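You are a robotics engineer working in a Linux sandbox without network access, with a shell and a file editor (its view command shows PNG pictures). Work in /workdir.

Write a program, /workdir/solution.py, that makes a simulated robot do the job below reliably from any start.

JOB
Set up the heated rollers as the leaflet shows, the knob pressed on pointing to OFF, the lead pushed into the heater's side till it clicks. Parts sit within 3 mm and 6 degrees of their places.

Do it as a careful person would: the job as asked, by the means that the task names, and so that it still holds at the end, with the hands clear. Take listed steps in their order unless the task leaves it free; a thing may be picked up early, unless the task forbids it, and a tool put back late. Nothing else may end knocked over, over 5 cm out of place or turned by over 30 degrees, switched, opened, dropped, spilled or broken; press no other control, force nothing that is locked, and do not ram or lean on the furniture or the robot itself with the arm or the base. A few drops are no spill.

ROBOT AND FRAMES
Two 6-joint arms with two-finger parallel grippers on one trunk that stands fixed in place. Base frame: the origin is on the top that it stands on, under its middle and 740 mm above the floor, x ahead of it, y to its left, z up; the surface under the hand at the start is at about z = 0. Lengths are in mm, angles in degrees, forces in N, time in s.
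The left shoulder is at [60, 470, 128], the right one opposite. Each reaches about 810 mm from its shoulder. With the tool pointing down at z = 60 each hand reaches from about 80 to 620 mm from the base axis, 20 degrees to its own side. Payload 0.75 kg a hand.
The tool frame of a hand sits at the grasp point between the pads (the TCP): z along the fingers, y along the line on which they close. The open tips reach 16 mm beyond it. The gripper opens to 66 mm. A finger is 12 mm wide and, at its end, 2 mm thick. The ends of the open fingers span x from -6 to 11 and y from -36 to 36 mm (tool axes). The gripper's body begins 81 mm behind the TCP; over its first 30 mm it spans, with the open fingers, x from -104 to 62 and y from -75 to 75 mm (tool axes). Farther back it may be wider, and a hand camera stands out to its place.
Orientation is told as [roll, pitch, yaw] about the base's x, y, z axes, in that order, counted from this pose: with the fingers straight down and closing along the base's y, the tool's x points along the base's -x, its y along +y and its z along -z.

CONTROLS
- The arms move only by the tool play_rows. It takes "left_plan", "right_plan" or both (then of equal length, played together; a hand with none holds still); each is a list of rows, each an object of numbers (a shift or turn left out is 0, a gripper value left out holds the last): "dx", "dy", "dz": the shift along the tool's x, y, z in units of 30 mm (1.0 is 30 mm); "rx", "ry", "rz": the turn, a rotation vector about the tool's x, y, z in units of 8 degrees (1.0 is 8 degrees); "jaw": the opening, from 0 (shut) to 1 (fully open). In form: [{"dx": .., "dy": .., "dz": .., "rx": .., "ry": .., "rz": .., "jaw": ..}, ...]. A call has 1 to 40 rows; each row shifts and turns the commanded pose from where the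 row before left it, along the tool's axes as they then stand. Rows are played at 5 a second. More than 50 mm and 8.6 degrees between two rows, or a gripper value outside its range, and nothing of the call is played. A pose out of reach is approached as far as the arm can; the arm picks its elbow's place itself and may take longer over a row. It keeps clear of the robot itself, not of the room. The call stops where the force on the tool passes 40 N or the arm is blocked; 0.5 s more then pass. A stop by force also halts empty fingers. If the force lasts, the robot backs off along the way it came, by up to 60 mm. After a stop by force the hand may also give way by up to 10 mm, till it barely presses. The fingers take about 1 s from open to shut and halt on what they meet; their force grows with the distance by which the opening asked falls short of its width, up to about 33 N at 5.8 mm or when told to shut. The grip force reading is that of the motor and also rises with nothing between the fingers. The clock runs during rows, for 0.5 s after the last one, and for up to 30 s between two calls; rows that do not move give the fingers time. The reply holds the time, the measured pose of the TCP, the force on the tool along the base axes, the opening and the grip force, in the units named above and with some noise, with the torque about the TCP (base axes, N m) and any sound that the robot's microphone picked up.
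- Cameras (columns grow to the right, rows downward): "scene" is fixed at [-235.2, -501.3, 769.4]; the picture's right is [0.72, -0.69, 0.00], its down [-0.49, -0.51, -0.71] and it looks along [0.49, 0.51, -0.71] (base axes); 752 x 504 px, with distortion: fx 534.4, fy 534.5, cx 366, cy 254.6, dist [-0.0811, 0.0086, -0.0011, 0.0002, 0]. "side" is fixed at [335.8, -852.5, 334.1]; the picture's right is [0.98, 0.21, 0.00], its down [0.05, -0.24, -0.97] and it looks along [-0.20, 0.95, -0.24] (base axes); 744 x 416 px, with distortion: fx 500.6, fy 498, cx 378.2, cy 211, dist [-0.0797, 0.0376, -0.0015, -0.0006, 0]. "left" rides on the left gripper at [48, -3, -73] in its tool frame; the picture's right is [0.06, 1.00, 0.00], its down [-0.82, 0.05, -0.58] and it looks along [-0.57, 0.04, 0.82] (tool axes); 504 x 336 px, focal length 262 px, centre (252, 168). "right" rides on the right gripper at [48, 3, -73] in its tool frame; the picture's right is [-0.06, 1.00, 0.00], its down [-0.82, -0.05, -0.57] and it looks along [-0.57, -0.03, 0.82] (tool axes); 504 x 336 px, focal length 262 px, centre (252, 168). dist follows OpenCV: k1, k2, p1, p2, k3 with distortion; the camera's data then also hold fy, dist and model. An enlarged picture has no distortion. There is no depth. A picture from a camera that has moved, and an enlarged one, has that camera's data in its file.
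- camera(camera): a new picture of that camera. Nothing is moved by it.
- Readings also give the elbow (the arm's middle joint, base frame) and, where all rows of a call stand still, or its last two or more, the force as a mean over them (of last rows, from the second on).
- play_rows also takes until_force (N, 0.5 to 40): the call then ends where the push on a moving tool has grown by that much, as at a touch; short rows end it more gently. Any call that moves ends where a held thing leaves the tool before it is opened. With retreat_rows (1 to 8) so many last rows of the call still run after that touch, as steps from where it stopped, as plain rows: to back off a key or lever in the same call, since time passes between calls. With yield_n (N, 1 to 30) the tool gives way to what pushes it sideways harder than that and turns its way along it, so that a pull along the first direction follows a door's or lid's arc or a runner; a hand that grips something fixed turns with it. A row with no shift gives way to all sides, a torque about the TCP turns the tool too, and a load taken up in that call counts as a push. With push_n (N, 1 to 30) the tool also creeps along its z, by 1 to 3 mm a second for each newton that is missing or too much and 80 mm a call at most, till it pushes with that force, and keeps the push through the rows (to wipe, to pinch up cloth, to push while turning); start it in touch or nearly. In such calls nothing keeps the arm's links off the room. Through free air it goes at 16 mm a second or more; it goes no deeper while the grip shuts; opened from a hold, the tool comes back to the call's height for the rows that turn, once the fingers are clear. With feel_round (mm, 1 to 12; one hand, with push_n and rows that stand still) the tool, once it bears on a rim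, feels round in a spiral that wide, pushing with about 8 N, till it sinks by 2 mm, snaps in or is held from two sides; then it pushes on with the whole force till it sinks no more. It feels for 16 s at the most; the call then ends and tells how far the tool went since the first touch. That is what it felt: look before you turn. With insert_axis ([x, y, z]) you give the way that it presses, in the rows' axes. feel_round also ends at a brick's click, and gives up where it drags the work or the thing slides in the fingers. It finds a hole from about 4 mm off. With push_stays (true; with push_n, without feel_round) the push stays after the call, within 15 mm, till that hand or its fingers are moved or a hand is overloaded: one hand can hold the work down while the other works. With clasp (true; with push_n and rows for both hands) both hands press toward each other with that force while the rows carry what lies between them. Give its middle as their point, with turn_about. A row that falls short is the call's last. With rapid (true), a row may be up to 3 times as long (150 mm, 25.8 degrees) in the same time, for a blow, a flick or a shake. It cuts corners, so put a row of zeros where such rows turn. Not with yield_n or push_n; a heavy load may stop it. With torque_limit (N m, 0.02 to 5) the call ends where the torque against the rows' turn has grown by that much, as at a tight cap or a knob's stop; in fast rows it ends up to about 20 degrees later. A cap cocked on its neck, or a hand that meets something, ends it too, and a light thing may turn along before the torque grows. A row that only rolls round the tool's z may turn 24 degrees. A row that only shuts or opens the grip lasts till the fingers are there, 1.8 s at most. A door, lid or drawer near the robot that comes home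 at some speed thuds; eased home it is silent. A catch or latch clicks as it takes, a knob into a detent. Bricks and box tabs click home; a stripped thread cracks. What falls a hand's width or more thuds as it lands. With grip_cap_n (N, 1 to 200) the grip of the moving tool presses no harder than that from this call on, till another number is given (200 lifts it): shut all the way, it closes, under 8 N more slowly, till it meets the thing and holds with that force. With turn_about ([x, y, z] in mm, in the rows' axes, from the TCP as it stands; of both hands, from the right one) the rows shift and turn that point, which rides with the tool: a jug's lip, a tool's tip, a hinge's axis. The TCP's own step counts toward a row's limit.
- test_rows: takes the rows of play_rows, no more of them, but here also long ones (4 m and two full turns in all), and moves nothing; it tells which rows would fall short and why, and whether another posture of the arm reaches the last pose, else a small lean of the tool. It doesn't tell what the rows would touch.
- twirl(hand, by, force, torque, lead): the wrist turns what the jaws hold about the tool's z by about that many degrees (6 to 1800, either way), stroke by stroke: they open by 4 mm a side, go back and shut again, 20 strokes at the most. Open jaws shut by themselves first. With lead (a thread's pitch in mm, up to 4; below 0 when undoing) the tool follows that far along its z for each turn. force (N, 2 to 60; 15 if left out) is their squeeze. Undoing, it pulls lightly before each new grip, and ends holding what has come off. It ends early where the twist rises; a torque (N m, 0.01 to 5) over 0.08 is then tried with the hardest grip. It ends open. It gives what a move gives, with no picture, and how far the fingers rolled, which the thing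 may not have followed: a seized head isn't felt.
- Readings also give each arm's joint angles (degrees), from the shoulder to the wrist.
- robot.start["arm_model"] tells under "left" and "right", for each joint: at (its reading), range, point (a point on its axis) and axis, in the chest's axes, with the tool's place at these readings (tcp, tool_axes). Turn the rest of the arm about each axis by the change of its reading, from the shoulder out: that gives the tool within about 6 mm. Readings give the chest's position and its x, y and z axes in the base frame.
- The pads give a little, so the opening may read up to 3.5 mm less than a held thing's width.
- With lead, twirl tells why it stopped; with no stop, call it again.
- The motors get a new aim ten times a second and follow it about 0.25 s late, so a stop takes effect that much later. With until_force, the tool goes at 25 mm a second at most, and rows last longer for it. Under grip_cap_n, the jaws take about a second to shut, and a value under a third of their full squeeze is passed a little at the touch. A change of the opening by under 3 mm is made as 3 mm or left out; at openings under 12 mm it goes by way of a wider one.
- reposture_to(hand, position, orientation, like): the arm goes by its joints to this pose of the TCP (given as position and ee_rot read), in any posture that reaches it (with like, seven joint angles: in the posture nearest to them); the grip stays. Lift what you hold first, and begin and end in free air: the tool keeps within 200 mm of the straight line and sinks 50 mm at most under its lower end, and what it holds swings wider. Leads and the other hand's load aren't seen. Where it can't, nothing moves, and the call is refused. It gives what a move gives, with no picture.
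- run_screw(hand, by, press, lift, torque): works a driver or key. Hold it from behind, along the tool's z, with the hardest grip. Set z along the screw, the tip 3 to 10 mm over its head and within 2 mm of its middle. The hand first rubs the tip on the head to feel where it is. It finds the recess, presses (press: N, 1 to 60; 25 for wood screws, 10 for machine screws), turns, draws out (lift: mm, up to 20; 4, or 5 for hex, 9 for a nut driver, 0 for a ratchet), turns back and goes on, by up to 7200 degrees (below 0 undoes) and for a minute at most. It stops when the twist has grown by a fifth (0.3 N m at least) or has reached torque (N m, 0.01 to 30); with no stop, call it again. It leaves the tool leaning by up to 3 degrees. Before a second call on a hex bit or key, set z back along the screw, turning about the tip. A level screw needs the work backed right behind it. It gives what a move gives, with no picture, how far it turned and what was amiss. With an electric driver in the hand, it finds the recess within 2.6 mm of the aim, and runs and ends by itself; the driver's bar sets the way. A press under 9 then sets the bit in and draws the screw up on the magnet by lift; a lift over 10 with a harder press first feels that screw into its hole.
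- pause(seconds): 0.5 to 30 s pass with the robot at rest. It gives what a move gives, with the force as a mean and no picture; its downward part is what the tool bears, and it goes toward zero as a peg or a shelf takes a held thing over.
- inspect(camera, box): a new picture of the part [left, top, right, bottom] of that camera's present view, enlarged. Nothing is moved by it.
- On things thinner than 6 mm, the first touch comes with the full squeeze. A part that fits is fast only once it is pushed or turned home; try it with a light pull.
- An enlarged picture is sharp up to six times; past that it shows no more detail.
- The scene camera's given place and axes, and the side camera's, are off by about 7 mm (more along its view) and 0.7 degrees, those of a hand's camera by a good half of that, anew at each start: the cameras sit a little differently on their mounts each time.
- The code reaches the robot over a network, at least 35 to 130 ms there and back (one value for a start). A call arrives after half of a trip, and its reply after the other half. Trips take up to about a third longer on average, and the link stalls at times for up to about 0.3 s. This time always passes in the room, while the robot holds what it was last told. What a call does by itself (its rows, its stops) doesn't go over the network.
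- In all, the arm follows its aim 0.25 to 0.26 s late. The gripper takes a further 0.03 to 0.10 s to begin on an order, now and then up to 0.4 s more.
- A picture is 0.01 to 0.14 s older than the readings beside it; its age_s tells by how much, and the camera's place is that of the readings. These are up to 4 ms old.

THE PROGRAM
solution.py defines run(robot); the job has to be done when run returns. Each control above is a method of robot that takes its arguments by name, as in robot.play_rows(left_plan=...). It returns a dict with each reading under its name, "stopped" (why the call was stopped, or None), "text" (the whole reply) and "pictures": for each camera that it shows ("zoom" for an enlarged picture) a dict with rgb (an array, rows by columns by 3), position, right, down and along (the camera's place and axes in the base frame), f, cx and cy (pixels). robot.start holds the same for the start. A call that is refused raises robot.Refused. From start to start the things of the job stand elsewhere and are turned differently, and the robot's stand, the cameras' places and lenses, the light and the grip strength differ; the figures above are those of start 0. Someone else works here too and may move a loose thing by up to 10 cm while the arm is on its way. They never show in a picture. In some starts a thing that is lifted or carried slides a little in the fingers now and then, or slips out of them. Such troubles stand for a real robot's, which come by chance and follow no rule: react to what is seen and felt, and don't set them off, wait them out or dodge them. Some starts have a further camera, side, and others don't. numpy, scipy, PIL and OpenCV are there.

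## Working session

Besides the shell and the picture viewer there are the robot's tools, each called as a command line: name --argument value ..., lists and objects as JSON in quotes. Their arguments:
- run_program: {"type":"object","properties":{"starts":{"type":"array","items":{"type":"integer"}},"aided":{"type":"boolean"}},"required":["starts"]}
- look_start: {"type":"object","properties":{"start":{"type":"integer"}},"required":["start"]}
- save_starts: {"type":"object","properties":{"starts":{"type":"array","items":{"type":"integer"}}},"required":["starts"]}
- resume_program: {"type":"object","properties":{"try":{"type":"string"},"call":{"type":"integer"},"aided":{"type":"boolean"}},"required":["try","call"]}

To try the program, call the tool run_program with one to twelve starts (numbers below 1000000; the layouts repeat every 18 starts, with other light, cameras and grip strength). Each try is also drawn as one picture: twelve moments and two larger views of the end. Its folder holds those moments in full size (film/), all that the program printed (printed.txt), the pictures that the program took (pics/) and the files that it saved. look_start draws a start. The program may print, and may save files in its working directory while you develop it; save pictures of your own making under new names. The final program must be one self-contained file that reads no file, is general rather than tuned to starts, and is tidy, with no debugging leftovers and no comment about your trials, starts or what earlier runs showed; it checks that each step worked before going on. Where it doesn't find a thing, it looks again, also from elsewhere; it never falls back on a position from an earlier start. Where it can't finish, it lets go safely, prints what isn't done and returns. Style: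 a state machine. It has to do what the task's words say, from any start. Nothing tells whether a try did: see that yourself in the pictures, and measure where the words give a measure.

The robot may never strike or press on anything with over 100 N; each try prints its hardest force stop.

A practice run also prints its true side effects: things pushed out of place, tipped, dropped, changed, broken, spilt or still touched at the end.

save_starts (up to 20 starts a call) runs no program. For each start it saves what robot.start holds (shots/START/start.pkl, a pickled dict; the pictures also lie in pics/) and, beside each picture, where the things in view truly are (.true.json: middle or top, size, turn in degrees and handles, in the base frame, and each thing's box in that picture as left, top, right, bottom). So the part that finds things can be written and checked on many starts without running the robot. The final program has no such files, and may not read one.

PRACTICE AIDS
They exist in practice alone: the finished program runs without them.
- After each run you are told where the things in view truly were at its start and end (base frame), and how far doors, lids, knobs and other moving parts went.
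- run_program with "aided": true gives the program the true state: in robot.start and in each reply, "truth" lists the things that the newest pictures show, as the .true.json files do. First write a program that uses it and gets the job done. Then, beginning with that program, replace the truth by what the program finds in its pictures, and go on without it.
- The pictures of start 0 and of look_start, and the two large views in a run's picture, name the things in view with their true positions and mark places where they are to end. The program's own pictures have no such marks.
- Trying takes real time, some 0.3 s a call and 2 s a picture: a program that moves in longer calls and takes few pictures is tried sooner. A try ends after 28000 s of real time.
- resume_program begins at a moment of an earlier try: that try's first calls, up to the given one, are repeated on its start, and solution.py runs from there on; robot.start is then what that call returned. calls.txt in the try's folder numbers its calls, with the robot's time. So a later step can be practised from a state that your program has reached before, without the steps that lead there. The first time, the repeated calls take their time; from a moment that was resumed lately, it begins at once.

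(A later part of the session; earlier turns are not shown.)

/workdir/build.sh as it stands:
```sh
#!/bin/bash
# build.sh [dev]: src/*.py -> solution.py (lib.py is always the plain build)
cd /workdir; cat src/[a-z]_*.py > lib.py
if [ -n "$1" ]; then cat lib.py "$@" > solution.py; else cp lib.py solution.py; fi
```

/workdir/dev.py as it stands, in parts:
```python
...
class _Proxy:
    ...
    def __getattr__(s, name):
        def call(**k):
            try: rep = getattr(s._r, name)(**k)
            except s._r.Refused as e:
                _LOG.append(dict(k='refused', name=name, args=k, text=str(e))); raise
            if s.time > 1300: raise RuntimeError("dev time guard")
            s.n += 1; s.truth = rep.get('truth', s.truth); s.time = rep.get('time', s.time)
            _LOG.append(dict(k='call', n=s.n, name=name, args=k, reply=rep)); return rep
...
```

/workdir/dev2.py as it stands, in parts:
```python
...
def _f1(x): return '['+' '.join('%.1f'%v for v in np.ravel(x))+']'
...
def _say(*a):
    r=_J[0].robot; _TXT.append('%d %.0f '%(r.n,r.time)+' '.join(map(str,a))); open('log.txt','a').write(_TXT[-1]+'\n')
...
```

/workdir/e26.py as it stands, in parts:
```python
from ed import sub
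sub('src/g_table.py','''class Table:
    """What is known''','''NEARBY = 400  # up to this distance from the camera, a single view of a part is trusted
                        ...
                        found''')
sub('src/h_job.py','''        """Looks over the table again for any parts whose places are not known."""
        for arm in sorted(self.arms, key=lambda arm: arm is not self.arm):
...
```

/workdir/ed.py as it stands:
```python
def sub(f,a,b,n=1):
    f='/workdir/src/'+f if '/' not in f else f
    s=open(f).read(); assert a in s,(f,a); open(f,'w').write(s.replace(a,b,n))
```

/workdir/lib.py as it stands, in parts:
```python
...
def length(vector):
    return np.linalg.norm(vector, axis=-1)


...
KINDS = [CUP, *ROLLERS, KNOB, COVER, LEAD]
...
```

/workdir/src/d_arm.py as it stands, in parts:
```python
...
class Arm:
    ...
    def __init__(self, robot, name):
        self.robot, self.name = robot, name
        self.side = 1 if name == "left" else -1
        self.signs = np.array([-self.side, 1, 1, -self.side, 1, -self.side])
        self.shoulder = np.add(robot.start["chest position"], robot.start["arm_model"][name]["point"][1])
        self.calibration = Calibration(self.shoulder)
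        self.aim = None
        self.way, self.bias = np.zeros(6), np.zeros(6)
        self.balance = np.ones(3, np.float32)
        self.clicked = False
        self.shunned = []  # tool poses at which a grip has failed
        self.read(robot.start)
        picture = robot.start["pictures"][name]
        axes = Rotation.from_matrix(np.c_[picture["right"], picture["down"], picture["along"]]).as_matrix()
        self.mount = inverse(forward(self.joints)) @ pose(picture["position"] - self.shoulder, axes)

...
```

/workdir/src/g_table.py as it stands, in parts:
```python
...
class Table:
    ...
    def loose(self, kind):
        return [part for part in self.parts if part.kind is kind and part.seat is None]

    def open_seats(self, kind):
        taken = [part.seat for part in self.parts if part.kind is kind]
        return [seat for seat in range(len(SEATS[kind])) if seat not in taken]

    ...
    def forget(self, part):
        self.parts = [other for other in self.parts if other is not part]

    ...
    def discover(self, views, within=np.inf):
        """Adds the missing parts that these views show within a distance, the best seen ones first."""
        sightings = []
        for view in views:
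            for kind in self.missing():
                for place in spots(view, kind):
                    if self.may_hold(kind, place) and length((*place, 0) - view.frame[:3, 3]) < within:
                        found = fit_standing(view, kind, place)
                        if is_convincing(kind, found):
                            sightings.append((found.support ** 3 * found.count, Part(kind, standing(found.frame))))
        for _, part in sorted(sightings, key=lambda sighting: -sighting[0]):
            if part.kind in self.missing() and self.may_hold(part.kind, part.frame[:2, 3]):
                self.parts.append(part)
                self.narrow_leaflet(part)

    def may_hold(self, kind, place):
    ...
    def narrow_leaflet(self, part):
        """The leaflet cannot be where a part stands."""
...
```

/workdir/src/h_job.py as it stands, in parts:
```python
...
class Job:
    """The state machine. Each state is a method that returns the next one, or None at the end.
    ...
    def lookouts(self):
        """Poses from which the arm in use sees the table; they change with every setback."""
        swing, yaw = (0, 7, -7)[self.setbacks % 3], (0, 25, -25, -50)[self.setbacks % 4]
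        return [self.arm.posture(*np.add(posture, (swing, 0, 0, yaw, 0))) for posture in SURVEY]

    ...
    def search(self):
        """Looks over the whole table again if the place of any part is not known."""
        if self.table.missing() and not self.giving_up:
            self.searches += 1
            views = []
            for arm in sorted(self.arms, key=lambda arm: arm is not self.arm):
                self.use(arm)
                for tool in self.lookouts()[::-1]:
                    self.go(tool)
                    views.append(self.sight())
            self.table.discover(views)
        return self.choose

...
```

```bash
cd /workdir && cat > e27.py <<'E'
from ed import sub
sub('src/h_job.py','''            self.searches += 1
''','')
sub('src/h_job.py','''        """Poses from which the arm in use sees the table; they change with every setback."""
        swing, yaw = (0, 7, -7)[self.setbacks % 3], (0, 25, -25, -50)[self.setbacks % 4]
''','''        """Poses from which the arm in use sees the table; they change with every round."""
        swing, yaw = (0, 7, -7)[self.arm.rounds % 3], (0, 25, -25, -50)[self.arm.rounds % 4]
        self.arm.rounds += 1
''')
sub('src/d_arm.py','''        self.shunned = []  # tool poses at which a grip has failed
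''','''        self.shunned = []  # tool poses at which a grip has failed
        self.rounds = 0  # how often it has looked over the table
''')
E
python e27.py && ./build.sh && sed -n 90,140p fake.py; nproc
```

```text
                s.H=new
        s.t+=.6; return s.reply(None,text)
    def camera(s,camera):
        a=s.A[camera]; pic=dict(s.start['pictures'][camera]); v=View(pic,a.tool@a.mount,np.ones(3,np.float32)); s.n+=1
        im=np.full((336*3,504*3,3),170,np.uint8)
        def P(pts,c):
            if apply(inverse(v.frame),pts)[:,2].max()>10: cv2.fillConvexPoly(im,cv2.convexHull(np.round(np.clip(v.project(pts),-3e3,3e3)*3+1).astype(np.int32)),c)
        P(apply(s.H,BODY),(225,212,198))
        if (inverse(s.H)@v.frame)[1,3]<-102: P(apply(s.H,COVERED_HEATER[2].points),(25,25,25))
        P(apply(s.H,HEATER[-1].points),(80,74,86))
        for sh in HEATER[17:-1]: P(apply(s.H,sh.points),CC[sh.channel])
        items=[[(apply(s.H,lathe([(POST_RADIUS[c],52),(POST_RADIUS[c],88),(POST_RADIUS[c]-3,92)],pl)),(150,150,150)),(apply(s.H,lathe([(POST_RADIUS[c]-3.05,92)],pl)),(235,235,235))] for c in POSTS for pl in POSTS[c]
               if not any(p.kind.colour==c and length((p.frame-s.H@flat(*pl,52))[:3,3])<30 for p in s.parts)]
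        for p in s.parts:
            if p.kind is COVER:
                old=im.copy(); P(apply(p.frame,COVER.model[1].points),(110,90,120)); im=cv2.addWeighted(im,.3,old,.7,0)
            items.append([(apply(p.frame,sh.points),(235,235,230) if sh.channel==LIGHT else (45,45,45) if sh.channel in(DARK,None) else COL[p.kind.name]) for sh in p.kind.model[::-1] if sh.channel!=TINT
                          and not(sh is p.kind.model[0] and p.kind not in(COVER,LEAD) and (inverse(p.frame)@v.frame)[2,3]<p.kind.height)])
        for it in sorted(items,key=lambda it:-length(it[0][0].mean(0)[:2]-v.frame[:2,3])+1e3*(a.part is not None and length(it[-1][0].mean(0)-a.tool[:3,3])<35)):
            for pts,c in it: P(pts,c)
        for w in fingers(a.gap)+finger_screens(a.gap)[2:]: P(apply(a.tool,w),(25,25,25))
        pic['rgb']=np.clip(cv2.resize(im,(504,336),interpolation=cv2.INTER_AREA)+s.rng.normal(0,1.5,(336,504,3)),0,255).astype(np.uint8)
        return dict(pictures={camera:pic},stopped=None,text='')
if __name__=='__main__':
    lay=int(sys.argv[1]); sim=Sim(lay%18,sys.argv[2:],lay); d=f'/workdir/runs/fake{lay}'; os.makedirs(d,exist_ok=True); src=''.join(open(f).read() for f in('lib.py','dev.py','dev2.py')).replace('> 1300','> 4000'); os.chdir(d)
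    if os.path.exists('log.txt'): os.remove('log.txt')
    open('sol.py','w').write(src); sys.path.insert(0,d); import sol; t0=time.time(); sol.run(sim)
    print('layout',lay,'seated',sum(p.seat is not None for p in sim.parts),'calls',sim.n,'steps',sol._J[0].steps,'t %.0f'%sim.t,'clear',sim.minclear,'left',sim.ev,'cpu %.0f'%(time.time()-t0))
2
```

```bash
cd /workdir && sed -i 's/s.time > 1300/s.time > 1900/' dev.py && sed -i "s/'> 1300'/'> 1900'/" fake.py && cat > inj3.py <<'E'

_ch=Job.choose; _done=set(); _was={}
def _ch2(s):
    t=s.table; k=next((k for k in KINDS if t.open_seats(k)),None)
    for kk,old in list(_was.items()):
        _say('   REFOUND',kk.name,len(t.loose(kk)),'of',len(old),_f1([min(length((p.frame-o)[:2,3]) for o in old) for p in t.loose(kk)])); del _was[kk]
    if k and k not in _done:
        _done.add(k); _say('   INJECT FORGET',k.name)
        for kk in KINDS[KINDS.index(k):]:
            _was[kk]=[p.frame for p in t.loose(kk)]
            for p in t.loose(kk): t.forget(p)
        return s.search
    return _ch(s)
Job.choose=_ch2
_ic=is_convincing
def is_convincing(kind,f):
    r=_ic(kind,f)
    if r: _say('     CAND',kind.name,_f1(f.frame[:2,3]),'sup %.2f n %d merit %.0f'%(f.support,f.count,f.support**3*f.count))
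    return r
E
./build.sh dev.py dev2.py
```

```text
(no output)
```

run_program --starts '[119]' --aided true

```text
start 119: the program ran to its end; ended at 627 s after 390 calls; force stops 0; side effects: none; picture: runs/027_start119/film.png
truly, at the start (base frame, mm): large heated roller middle [388.0, -46.0, 31.0], turned 133.0 degrees; large heated roller middle [325.0, -200.0, 31.0], turned 81.0 degrees; large heated roller middle [154.0, 102.0, 31.0], turned 102.0 degrees; medium heated roller middle [111.0, 18.0, 31.0], turned 168.0 degrees; medium heated roller middle [166.0, 40.0, 31.0], turned -108.0 degrees; small heated roller middle [162.0, -17.0, 31.0], turned -89.0 degrees; small heated roller middle [456.0, -149.0, 31.0], turned 86.0 degrees; small heated roller middle [379.0, -117.0, 31.0], turned 31.0 degrees; pin cup middle [318.0, -72.0, 25.0], turned 75.0 degrees; clear cover middle [386.0, 433.0, 53.0], turned -160.0 degrees; heat knob middle [141.0, 251.0, 9.0], turned -105.0 degrees; lead connector middle [231.0, -88.0, 8.0], turned 1.0 degrees; roller heater middle [353.0, 120.0, 46.0], turned -90.0 degrees; roller leaflet middle [632.0, 140.0, 133.0], turned -90.0 degrees; heater lead middle [390.0, -255.0, 3.0]; wide-tooth comb middle [334.0, -342.0, 19.0], turned -90.0 degrees
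truly, at the end (base frame, mm): large heated roller middle [439.0, 178.0, 83.0], turned 146.0 degrees; large heated roller middle [438.0, 62.0, 83.0], turned 179.0 degrees; large heated roller middle [439.0, 120.0, 83.0], turned 153.0 degrees; medium heated roller middle [381.0, 62.0, 83.0], turned -105.0 degrees; medium heated roller middle [381.0, 178.0, 83.0], turned -27.0 degrees; small heated roller middle [323.0, 178.0, 83.0], turned -45.0 degrees; small heated roller middle [323.0, 120.0, 83.0], turned 117.0 degrees; small heated roller middle [323.0, 62.0, 83.0], turned 47.0 degrees; pin cup middle [380.0, 121.0, 77.0], turned 76.0 degrees; clear cover middle [381.0, 121.0, 97.0], turned -180.0 degrees; heat knob middle [246.0, 70.0, 53.0], turned -90.0 degrees; lead connector middle [258.0, 7.0, 24.0], turned 0.0 degrees; coconut oil bottle middle [378.0, -480.0, 54.0], turned -90.0 degrees; oil cap middle [278.0, -485.0, 22.0], turned 90.0 degrees; dripper nozzle middle [278.0, -402.0, 22.0], turned 90.0 degrees; wide-tooth comb middle [334.0, -342.0, 19.0], turned -90.0 degrees
All parts are in their places.
```

```bash
cd /workdir && grep -n -B6 -A16 "FORGET" runs/027_start119/log.txt | cut -c1-170 | head -60; ./build.sh dev.py dev2.py inj3.py
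```

```text
(no output)
```

run_program --starts '[80,86,87]' --aided true

```text
start 80: the program ran to its end; ended at 1067 s after 609 calls; force stops 0; side effects: none; picture: runs/028_start80/film.png
truly, at the start (base frame, mm): large heated roller middle [470.0, -151.0, 31.0], turned -39.0 degrees; large heated roller middle [91.0, -286.0, 31.0], turned -6.0 degrees; large heated roller middle [165.0, -177.0, 31.0], turned -174.0 degrees; medium heated roller middle [318.0, -195.0, 31.0], turned 61.0 degrees; medium heated roller middle [188.0, -250.0, 31.0], turned 116.0 degrees; small heated roller middle [409.0, -191.0, 31.0], turned 130.0 degrees; small heated roller middle [467.0, -313.0, 31.0], turned 105.0 degrees; small heated roller middle [265.0, -251.0, 31.0], turned 174.0 degrees; pin cup middle [123.0, -41.0, 25.0], turned 125.0 degrees; clear cover middle [199.0, 279.0, 53.0], turned -132.0 degrees; heat knob middle [131.0, 26.0, 9.0], turned -133.0 degrees; lead connector middle [89.0, -218.0, 8.0], turned 5.0 degrees; roller heater middle [353.0, 20.0, 46.0], turned -90.0 degrees; heater lead middle [310.0, -315.0, 4.0]; wide-tooth comb middle [333.0, -442.0, 19.0], turned -90.0 degrees; mains plug middle [523.0, -333.0, 21.0], turned -85.0 degrees
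truly, at the end (base frame, mm): large heated roller middle [439.0, 20.0, 83.0], turned -46.0 degrees; large heated roller middle [439.0, -38.0, 83.0], turned -137.0 degrees; large heated roller middle [439.0, 78.0, 83.0], turned -139.0 degrees; medium heated roller middle [381.0, 78.0, 83.0], turned 44.0 degrees; medium heated roller middle [381.0, -38.0, 83.0], turned 98.0 degrees; small heated roller middle [324.0, 20.0, 83.0], turned 148.0 degrees; small heated roller middle [323.0, 78.0, 83.0], turned 145.0 degrees; small heated roller middle [323.0, -38.0, 83.0], turned 163.0 degrees; pin cup middle [381.0, 19.0, 77.0], turned 106.0 degrees; clear cover middle [381.0, 20.0, 97.0], turned -90.0 degrees; heat knob middle [246.0, -30.0, 53.0], turned -90.0 degrees; lead connector middle [258.0, -93.0, 24.0], turned 0.0 degrees; wide-tooth comb middle [334.0, -442.0, 19.0], turned -90.0 degrees; dripper nozzle middle [278.0, -502.0, 22.0], turned 90.0 degrees; wooden rest middle [333.0, -465.0, 8.0], turned -90.0 degrees; coconut oil bottle middle [378.0, -580.0, 54.0], turned -90.0 degrees
All parts are in their places.

start 86: the program ran to its end; ended at 1008 s after 598 calls; force stops 0; side effects: none; picture: runs/028_start86/film.png
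truly, at the start (base frame, mm): large heated roller middle [413.0, -174.0, 31.0], turned -99.0 degrees; large heated roller middle [342.0, -326.0, 31.0], turned 92.0 degrees; large heated roller middle [285.0, -245.0, 31.0], turned 97.0 degrees; medium heated roller middle [470.0, -155.0, 31.0], turned 81.0 degrees; medium heated roller middle [192.0, -304.0, 31.0], turned -137.0 degrees; small heated roller middle [363.0, -385.0, 31.0], turned -179.0 degrees; small heated roller middle [536.0, -230.0, 31.0], turned 88.0 degrees; small heated roller middle [83.0, -92.0, 31.0], turned -102.0 degrees; pin cup middle [180.0, -67.0, 25.0], turned 62.0 degrees; clear cover middle [343.0, 321.0, 53.0], turned -159.0 degrees; heat knob middle [143.0, -1.0, 9.0], turned 59.0 degrees; lead connector middle [103.0, -204.0, 8.0], turned 3.0 degrees; roller heater middle [353.0, 20.0, 46.0], turned -90.0 degrees; heater lead middle [327.0, -342.0, 3.0]; roller leaflet middle [619.0, 145.0, 133.0], turned -89.0 degrees; wide-tooth comb middle [333.0, -442.0, 19.0], turned -90.0 degrees
truly, at the end (base frame, mm): large heated roller middle [439.0, 20.0, 83.0], turned -109.0 degrees; large heated roller middle [439.0, 78.0, 83.0], turned -116.0 degrees; large heated roller middle [440.0, -38.0, 83.0], turned 109.0 degrees; medium heated roller middle [381.0, 79.0, 83.0], turned 108.0 degrees; medium heated roller middle [381.0, -37.0, 83.0], turned -144.0 degrees; small heated roller middle [323.0, -38.0, 83.0], turned -150.0 degrees; small heated roller middle [323.0, 78.0, 83.0], turned 114.0 degrees; small heated roller middle [323.0, 21.0, 83.0], turned -132.0 degrees; pin cup middle [382.0, 20.0, 77.0], turned 44.0 degrees; clear cover middle [381.0, 20.0, 97.0], turned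 -180.0 degrees; heat knob middle [246.0, -30.0, 53.0], turned -90.0 degrees; lead connector middle [258.0, -93.0, 24.0], turned 0.0 degrees; wide-tooth comb middle [334.0, -442.0, 19.0], turned -90.0 degrees; dripper nozzle middle [278.0, -502.0, 22.0], turned 90.0 degrees; wooden rest middle [333.0, -465.0, 8.0], turned -90.0 degrees; coconut oil bottle middle [378.0, -580.0, 54.0], turned -90.0 degrees
All parts are in their places.

start 87: the program ran to its end; ended at 1066 s after 647 calls; force stops 0; side effects: none; picture: runs/028_start87/film.png
truly, at the start (base frame, mm): large heated roller middle [415.0, -87.0, 31.0], turned 116.0 degrees; large heated roller middle [39.0, -111.0, 31.0], turned 68.0 degrees; large heated roller middle [146.0, 79.0, 31.0], turned 160.0 degrees; medium heated roller middle [511.0, -166.0, 31.0], turned 65.0 degrees; medium heated roller middle [161.0, -20.0, 31.0], turned 126.0 degrees; small heated roller middle [478.0, -92.0, 31.0], turned 21.0 degrees; small heated roller middle [515.0, -257.0, 31.0], turned 121.0 degrees; small heated roller middle [341.0, -135.0, 31.0], turned 50.0 degrees; pin cup middle [321.0, -68.0, 25.0], turned 91.0 degrees; clear cover middle [308.0, 405.0, 53.0], turned 96.0 degrees; heat knob middle [189.0, 228.0, 9.0], turned 167.0 degrees; lead connector middle [236.0, -140.0, 8.0], turned 0.0 degrees; roller heater middle [353.0, 70.0, 46.0], turned -90.0 degrees; heater lead middle [393.0, -308.0, 3.0]; roller leaflet middle [632.0, 90.0, 133.0], turned -90.0 degrees; wide-tooth comb middle [334.0, -392.0, 19.0], turned -90.0 degrees
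truly, at the end (base frame, mm): large heated roller middle [439.0, 13.0, 83.0], turned 129.0 degrees; large heated roller middle [439.0, 128.0, 83.0], turned 174.0 degrees; large heated roller middle [439.0, 70.0, 83.0], turned -158.0 degrees; medium heated roller middle [381.0, 13.0, 83.0], turned 79.0 degrees; medium heated roller middle [381.0, 128.0, 83.0], turned -158.0 degrees; small heated roller middle [323.0, 129.0, 83.0], turned 54.0 degrees; small heated roller middle [323.0, 71.0, 83.0], turned 156.0 degrees; small heated roller middle [323.0, 12.0, 83.0], turned 42.0 degrees; pin cup middle [381.0, 71.0, 77.0], turned 112.0 degrees; clear cover middle [382.0, 71.0, 97.0], turned 90.0 degrees; heat knob middle [246.0, 20.0, 53.0], turned -90.0 degrees; lead connector middle [258.0, -43.0, 24.0], turned 1.0 degrees; dripper nozzle middle [278.0, -452.0, 22.0], turned 90.0 degrees; coconut oil bottle middle [378.0, -530.0, 54.0], turned -90.0 degrees; wide-tooth comb middle [334.0, -392.0, 19.0], turned -90.0 degrees; oil cap middle [278.0, -535.0, 22.0], turned 90.0 degrees
Setback: the knob is not seen level and pointing to OFF
All parts are in their places.
```

```bash
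cd /workdir && grep -n "knob \[" runs/027_start119/log.txt | cut -c1-150; for r in 80 86 87; do echo == $r; grep -E "INJECT|REFOUND|HEATER MOVED|SETBACK" runs/028_start$r/log.txt | awk '/INJECT/{printf "\n%s: ",$5;next} /REFOUND/{$1=$2=$3="";printf "%s;",$0;next}{print "\n" $0}' | sed 's/ roller//g; s/  */ /g' | cut -c1-260; echo; done
```

```text
42:44 102     FOUND knob [-210.8 131.6 0.0]
391:292 474    knob [-210.8 131.6 0.0] seat 0 left cost 0.3 tilt 0 q [-66.3 22.9 90.0 2.8 66.9 -4.4]
== 80

pin: pin cup 1 of 1 [0.2]; large 3 of 3 [0.3 1.0 1.8]; medium 2 of 2 [0.6 1.8]; small 3 of 3 [0.2 1.0 1.6]; knob 1 of 1 [1.3]; cover 1 of 1 [0.7]; lead 1 of 1 [0.1];
large: large 3 of 3 [0.1 0.5 0.8]; medium 2 of 2 [1.8 0.5]; small 3 of 3 [0.5 0.8 0.5]; knob 1 of 1 [0.5]; cover 1 of 1 [0.8]; lead 1 of 1 [0.6];
medium: medium 2 of 2 [0.5 0.7]; small 3 of 3 [0.8 0.3 0.3]; knob 1 of 1 [0.6]; cover 1 of 1 [0.6]; lead 1 of 1 [1.1];
small: small 3 of 3 [0.3 1.2 0.7]; knob 1 of 1 [0.6]; cover 1 of 1 [0.3]; lead 1 of 1 [0.9];
knob: knob 1 of 1 [0.7]; cover 1 of 1 [0.6]; lead 1 of 1 [0.1];
cover: cover 1 of 1 [1.0]; lead 1 of 1 [0.9];
lead: lead 1 of 1 [1.0];

== 86

pin: pin cup 1 of 1 [0.8]; large 3 of 3 [0.4 0.3 0.6]; medium 2 of 2 [0.6 0.6]; small 3 of 3 [1.5 2.0 1.0]; knob 1 of 1 [0.6]; cover 1 of 1 [0.3]; lead 1 of 1 [0.4];
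large: large 3 of 3 [0.9 0.3 0.6]; medium 2 of 2 [0.4 0.5]; small 3 of 3 [0.1 0.4 0.1]; knob 1 of 1 [1.2]; cover 1 of 1 [2.0]; lead 1 of 1 [1.3];
medium: medium 2 of 2 [1.2 1.1]; small 3 of 3 [0.3 0.9 1.6]; knob 1 of 1 [1.8]; cover 1 of 1 [1.7]; lead 1 of 1 [0.1];
small: small 3 of 3 [0.6 2.2 2.0]; knob 1 of 1 [1.3]; cover 1 of 1 [0.5]; lead 1 of 1 [1.3];
knob: knob 1 of 1 [4.7]; cover 1 of 1 [0.7]; lead 1 of 1 [0.8];
cover: cover 1 of 1 [0.4]; lead 1 of 1 [0.3];
lead: lead 1 of 1 [0.2];

== 87

pin: pin cup 1 of 1 [0.2]; large 3 of 3 [0.3 0.5 2.6]; medium 2 of 2 [0.9 0.5]; small 3 of 3 [0.3 1.8 0.3]; knob 1 of 1 [1.1]; cover 1 of 1 [1.7]; lead 1 of 1 [0.4];
large: large 3 of 3 [0.5 0.8 0.4]; medium 2 of 2 [0.6 0.2]; small 3 of 3 [4.2 0.8 3.0]; knob 1 of 1 [0.4]; cover 1 of 1 [1.4]; lead 1 of 1 [3.6];
medium: medium 2 of 2 [1.1 0.8]; small 3 of 3 [4.2 0.4 1.4]; knob 1 of 1 [0.4]; cover 1 of 1 [0.3]; lead 1 of 1 [3.0];
small: small 3 of 3 [2.6 1.8 2.0]; knob 1 of 1 [0.2]; cover 1 of 1 [0.7]; lead 1 of 1 [1.0];
knob: knob 1 of 1 [0.6]; cover 1 of 1 [0.1]; lead 1 of 1 [0.7];
476 795 SETBACK Setback('the knob is not seen level and pointing to OFF')

cover: cover 1 of 1 [0.3]; lead 1 of 1 [0.2];
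lead: lead 1 of 1 [0.6];
```

```bash
cd /workdir && cat > z2.py <<'E'
import re,sys,numpy as np,collections
best=collections.defaultdict(list); ph=[]
for r in sys.argv[1:]:
    c=[];f=[]
    for l in open(f'runs/{r}/log.txt'):
        m=re.search(r'CAND (.*) \[(.*)\] sup (\S+) n (\d+) merit (\d+)',l)
        if m: c.append((m[1],np.array(m[2].split(),float),float(m[3]),int(m[4]),int(m[5])))
        m=re.search(r' FOUND (.*) \[(.*)\]',l)
        if m: f.append((m[1],np.array(m[2].split(),float)[:2]))
        if 'CHOOSE' in l and c:
            for k,p in f: best[k].append(max(x[4] for x in c if x[0]==k and np.linalg.norm(x[1]-p)<15))
            ph+=[(r,)+x for x in c if not any(k==x[0] and np.linalg.norm(x[1]-p)<15 for k,p in f)]
            c=[];f=[]
for k in best: print(k,min(best[k]),int(np.median(best[k])),len(best[k]))
for p in ph: print(p)
E
python z2.py 028_start80 028_start86 028_start87; ./build.sh; (timeout 550 python fake.py 11 move:knob:40 move:small:40 move:lead:50 move:cover:40 > /tmp/f11.txt 2>&1 & timeout 550 python fake.py 14 move:pin:40 move:large:30 move:medium:40 move:knob:150 > /tmp/f14.txt 2>&1; wait); tail -n 5 /tmp/f11.txt /tmp/f14.txt; grep -E -A3 "FORGET" runs/fake11/log.txt runs/fake14/log.txt | grep -E "FORGET|FOUND|SEARCH" | cut -c1-120
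```

```text
cover 124 155 21
small roller 44 59 45
large roller 51 72 27
medium roller 29 59 24
knob 37 48 18
pin cup 72 78 6
lead 32 43 24
('028_start80', 'knob', array([251.9,  94.4]), 0.72, 29, 11)
('028_start80', 'knob', array([235.8, -42.7]), 0.78, 31, 14)
('028_start80', 'knob', array([251.8, 101.4]), 0.72, 29, 11)
('028_start80', 'knob', array([234.7, -37.5]), 0.74, 29, 12)
('028_start80', 'knob', array([231. , -35.7]), 0.74, 29, 12)
('028_start86', 'knob', array([239.4, 210.1]), 0.72, 29, 11)
('028_start86', 'knob', array([255.6, 221. ]), 0.77, 30, 14)
('028_start86', 'knob', array([239.3, 213.3]), 0.75, 30, 13)
==> /tmp/f11.txt <==
All parts are in their places.
layout 11 seated 12 calls 413 steps 135 t 566 clear (5.233728435062247, 'table', 382) left [] cpu 62

==> /tmp/f14.txt <==
Setback: the fingers closed to 0.0 mm at the large roller
All parts are in their places.
layout 14 seated 12 calls 442 steps 134 t 635 clear (4.844771214557532, 'table', 411) left [['move', 'pin', '40']] cpu 63
runs/fake11/log.txt:131 200     FORGET small roller [26.1 -237.0 0.0]
runs/fake11/log.txt-131 200     FOUND small roller [8.7 -245.5 0.0]
runs/fake11/log.txt:298 415     FORGET knob [-212.0 131.0 0.0]
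runs/fake11/log.txt-298 415     FOUND knob [-180.1 89.2 0.0]
runs/fake11/log.txt:298 415     FORGET knob [-212.0 131.0 0.0]
runs/fake11/log.txt-300 417 SEARCH
runs/fake11/log.txt:337 461     FORGET cover [33.8 312.8 0.0]
runs/fake11/log.txt-339 463     FOUND cover [97.8 286.5 0.0]
runs/fake11/log.txt-339 463 SEARCH
runs/fake11/log.txt:373 506     FORGET lead [-121.8 -215.2 0.0]
runs/fake11/log.txt-373 506     FOUND lead [-164.9 -248.6 0.0]
runs/fake11/log.txt:373 506     FORGET lead [-121.8 -215.2 0.0]
runs/fake11/log.txt-375 509 SEARCH
runs/fake14/log.txt:89 149     FORGET large roller [-11.0 -346.3 0.0]
runs/fake14/log.txt-89 149 SEARCH
runs/fake14/log.txt:177 284     FORGET medium roller [117.0 -174.9 0.0]
runs/fake14/log.txt-177 284     FOUND medium roller [82.3 -141.7 0.0]
runs/fake14/log.txt:341 492     FORGET knob [-209.8 -21.0 0.0]
runs/fake14/log.txt-341 492     FOUND knob [-233.4 -65.6 0.0]
runs/fake14/log.txt:341 492     FORGET knob [-209.8 -21.0 0.0]
runs/fake14/log.txt-343 493 SEARCH
```

```bash
cd /workdir && cat > e28.py <<'E'
from ed import sub
sub('src/g_table.py','''        for _, part in sorted(sightings, key=lambda sighting: -sighting[0]):''','''        for merit, part in sorted(sightings, key=lambda sighting: -sighting[0]):''')
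sub('src/g_table.py','''                self.narrow_leaflet(part)
''','''                if merit > 22:  # a fainter sighting may be a drawing on the leaflet
                    self.narrow_leaflet(part)
''')
E
python e28.py && ./build.sh && cmp solution.py lib.py && awk 'length>120' solution.py | wc -l && diff old/solution_026_final.py solution.py; python -m pyflakes solution.py 2>&1 | head; timeout 400 python fake.py 14 | tail -n 3
```

```text
0
486a487
>         self.rounds = 0  # how often it has looked over the table
880a882,884
> NEARBY = 400  # up to this distance from the camera, a single view of a part is trusted
> 
> 
991c995
<             if length((part.frame - view.frame)[:3, 3]) < 400:
---
>             if length((part.frame - view.frame)[:3, 3]) < NEARBY:
1001c1005
<         self.discover([view])
---
>         self.discover([view], NEARBY)
1004,1005c1008,1009
<     def discover(self, views):
<         """Adds the missing parts that these views show, the best seen ones first."""
---
>     def discover(self, views, within=np.inf):
>         """Adds the missing parts that these views show within a distance, the best seen ones first."""
1010c1014
<                     if self.may_hold(kind, place):
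---
>                     if self.may_hold(kind, place) and length((*place, 0) - view.frame[:3, 3]) < within:
1014c1018
<         for _, part in sorted(sightings, key=lambda sighting: -sighting[0]):
---
>         for merit, part in sorted(sightings, key=lambda sighting: -sighting[0]):
1017c1021,1022
<                 self.narrow_leaflet(part)
---
>                 if merit > 22:  # a fainter sighting may be a drawing on the leaflet
>                     self.narrow_leaflet(part)
1132,1133c1137,1139
<         """Poses from which the arm in use sees the table; they change with every setback."""
<         swing, yaw = (0, 7, -7)[self.setbacks % 3], (0, 25, -25, -50)[self.setbacks % 4]
---
>         """Poses from which the arm in use sees the table; they change with every round."""
>         swing, yaw = (0, 7, -7)[self.arm.rounds % 3], (0, 25, -25, -50)[self.arm.rounds % 4]
>         self.arm.rounds += 1
1164,1165c1170,1171
<     def look(self):
<         """Takes a picture with the empty hand; returns the loose parts that it confirms."""
---
>     def sight(self):
>         """A view from the empty hand, its pose corrected by the heater."""
1168c1174,1178
<         return self.table.sight_parts(view)
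---
>         return view
> 
>     def look(self):
>         """Looks at the loose parts nearby; returns those that are seen in their known places."""
>         return self.table.sight_parts(self.sight())
1231,1233c1241,1244
<         """Looks over the table again for any parts whose places are not known."""
<         for arm in sorted(self.arms, key=lambda arm: arm is not self.arm):
<             if self.table.missing() and not self.giving_up:
---
>         """Looks over the whole table again if the place of any part is not known."""
>         if self.table.missing() and not self.giving_up:
>             views = []
>             for arm in sorted(self.arms, key=lambda arm: arm is not self.arm):
1236,1238c1247,1249
<                     if self.table.missing():
<                         self.go(tool)
<                         self.look()
---
>                     self.go(tool)
>                     views.append(self.sight())
>             self.table.discover(views)
1254a1266,1267
>             for part in parts:
>                 table.forget(part)
1275a1289
>                 self.go(grasp @ pose(-far * UP))
1456,1457c1470
<         part, table, view = self.part, self.table, self.arm.view()
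<         table.sight_heater(self.arm, view)
---
>         part, table, view = self.part, self.table, self.sight()
python3.13: No module named pyflakes
All parts are in their places.
layout 14 seated 12 calls 393 steps 126 t 554 clear (5.033921610681638, 'table', 362) left [] cpu 51
```

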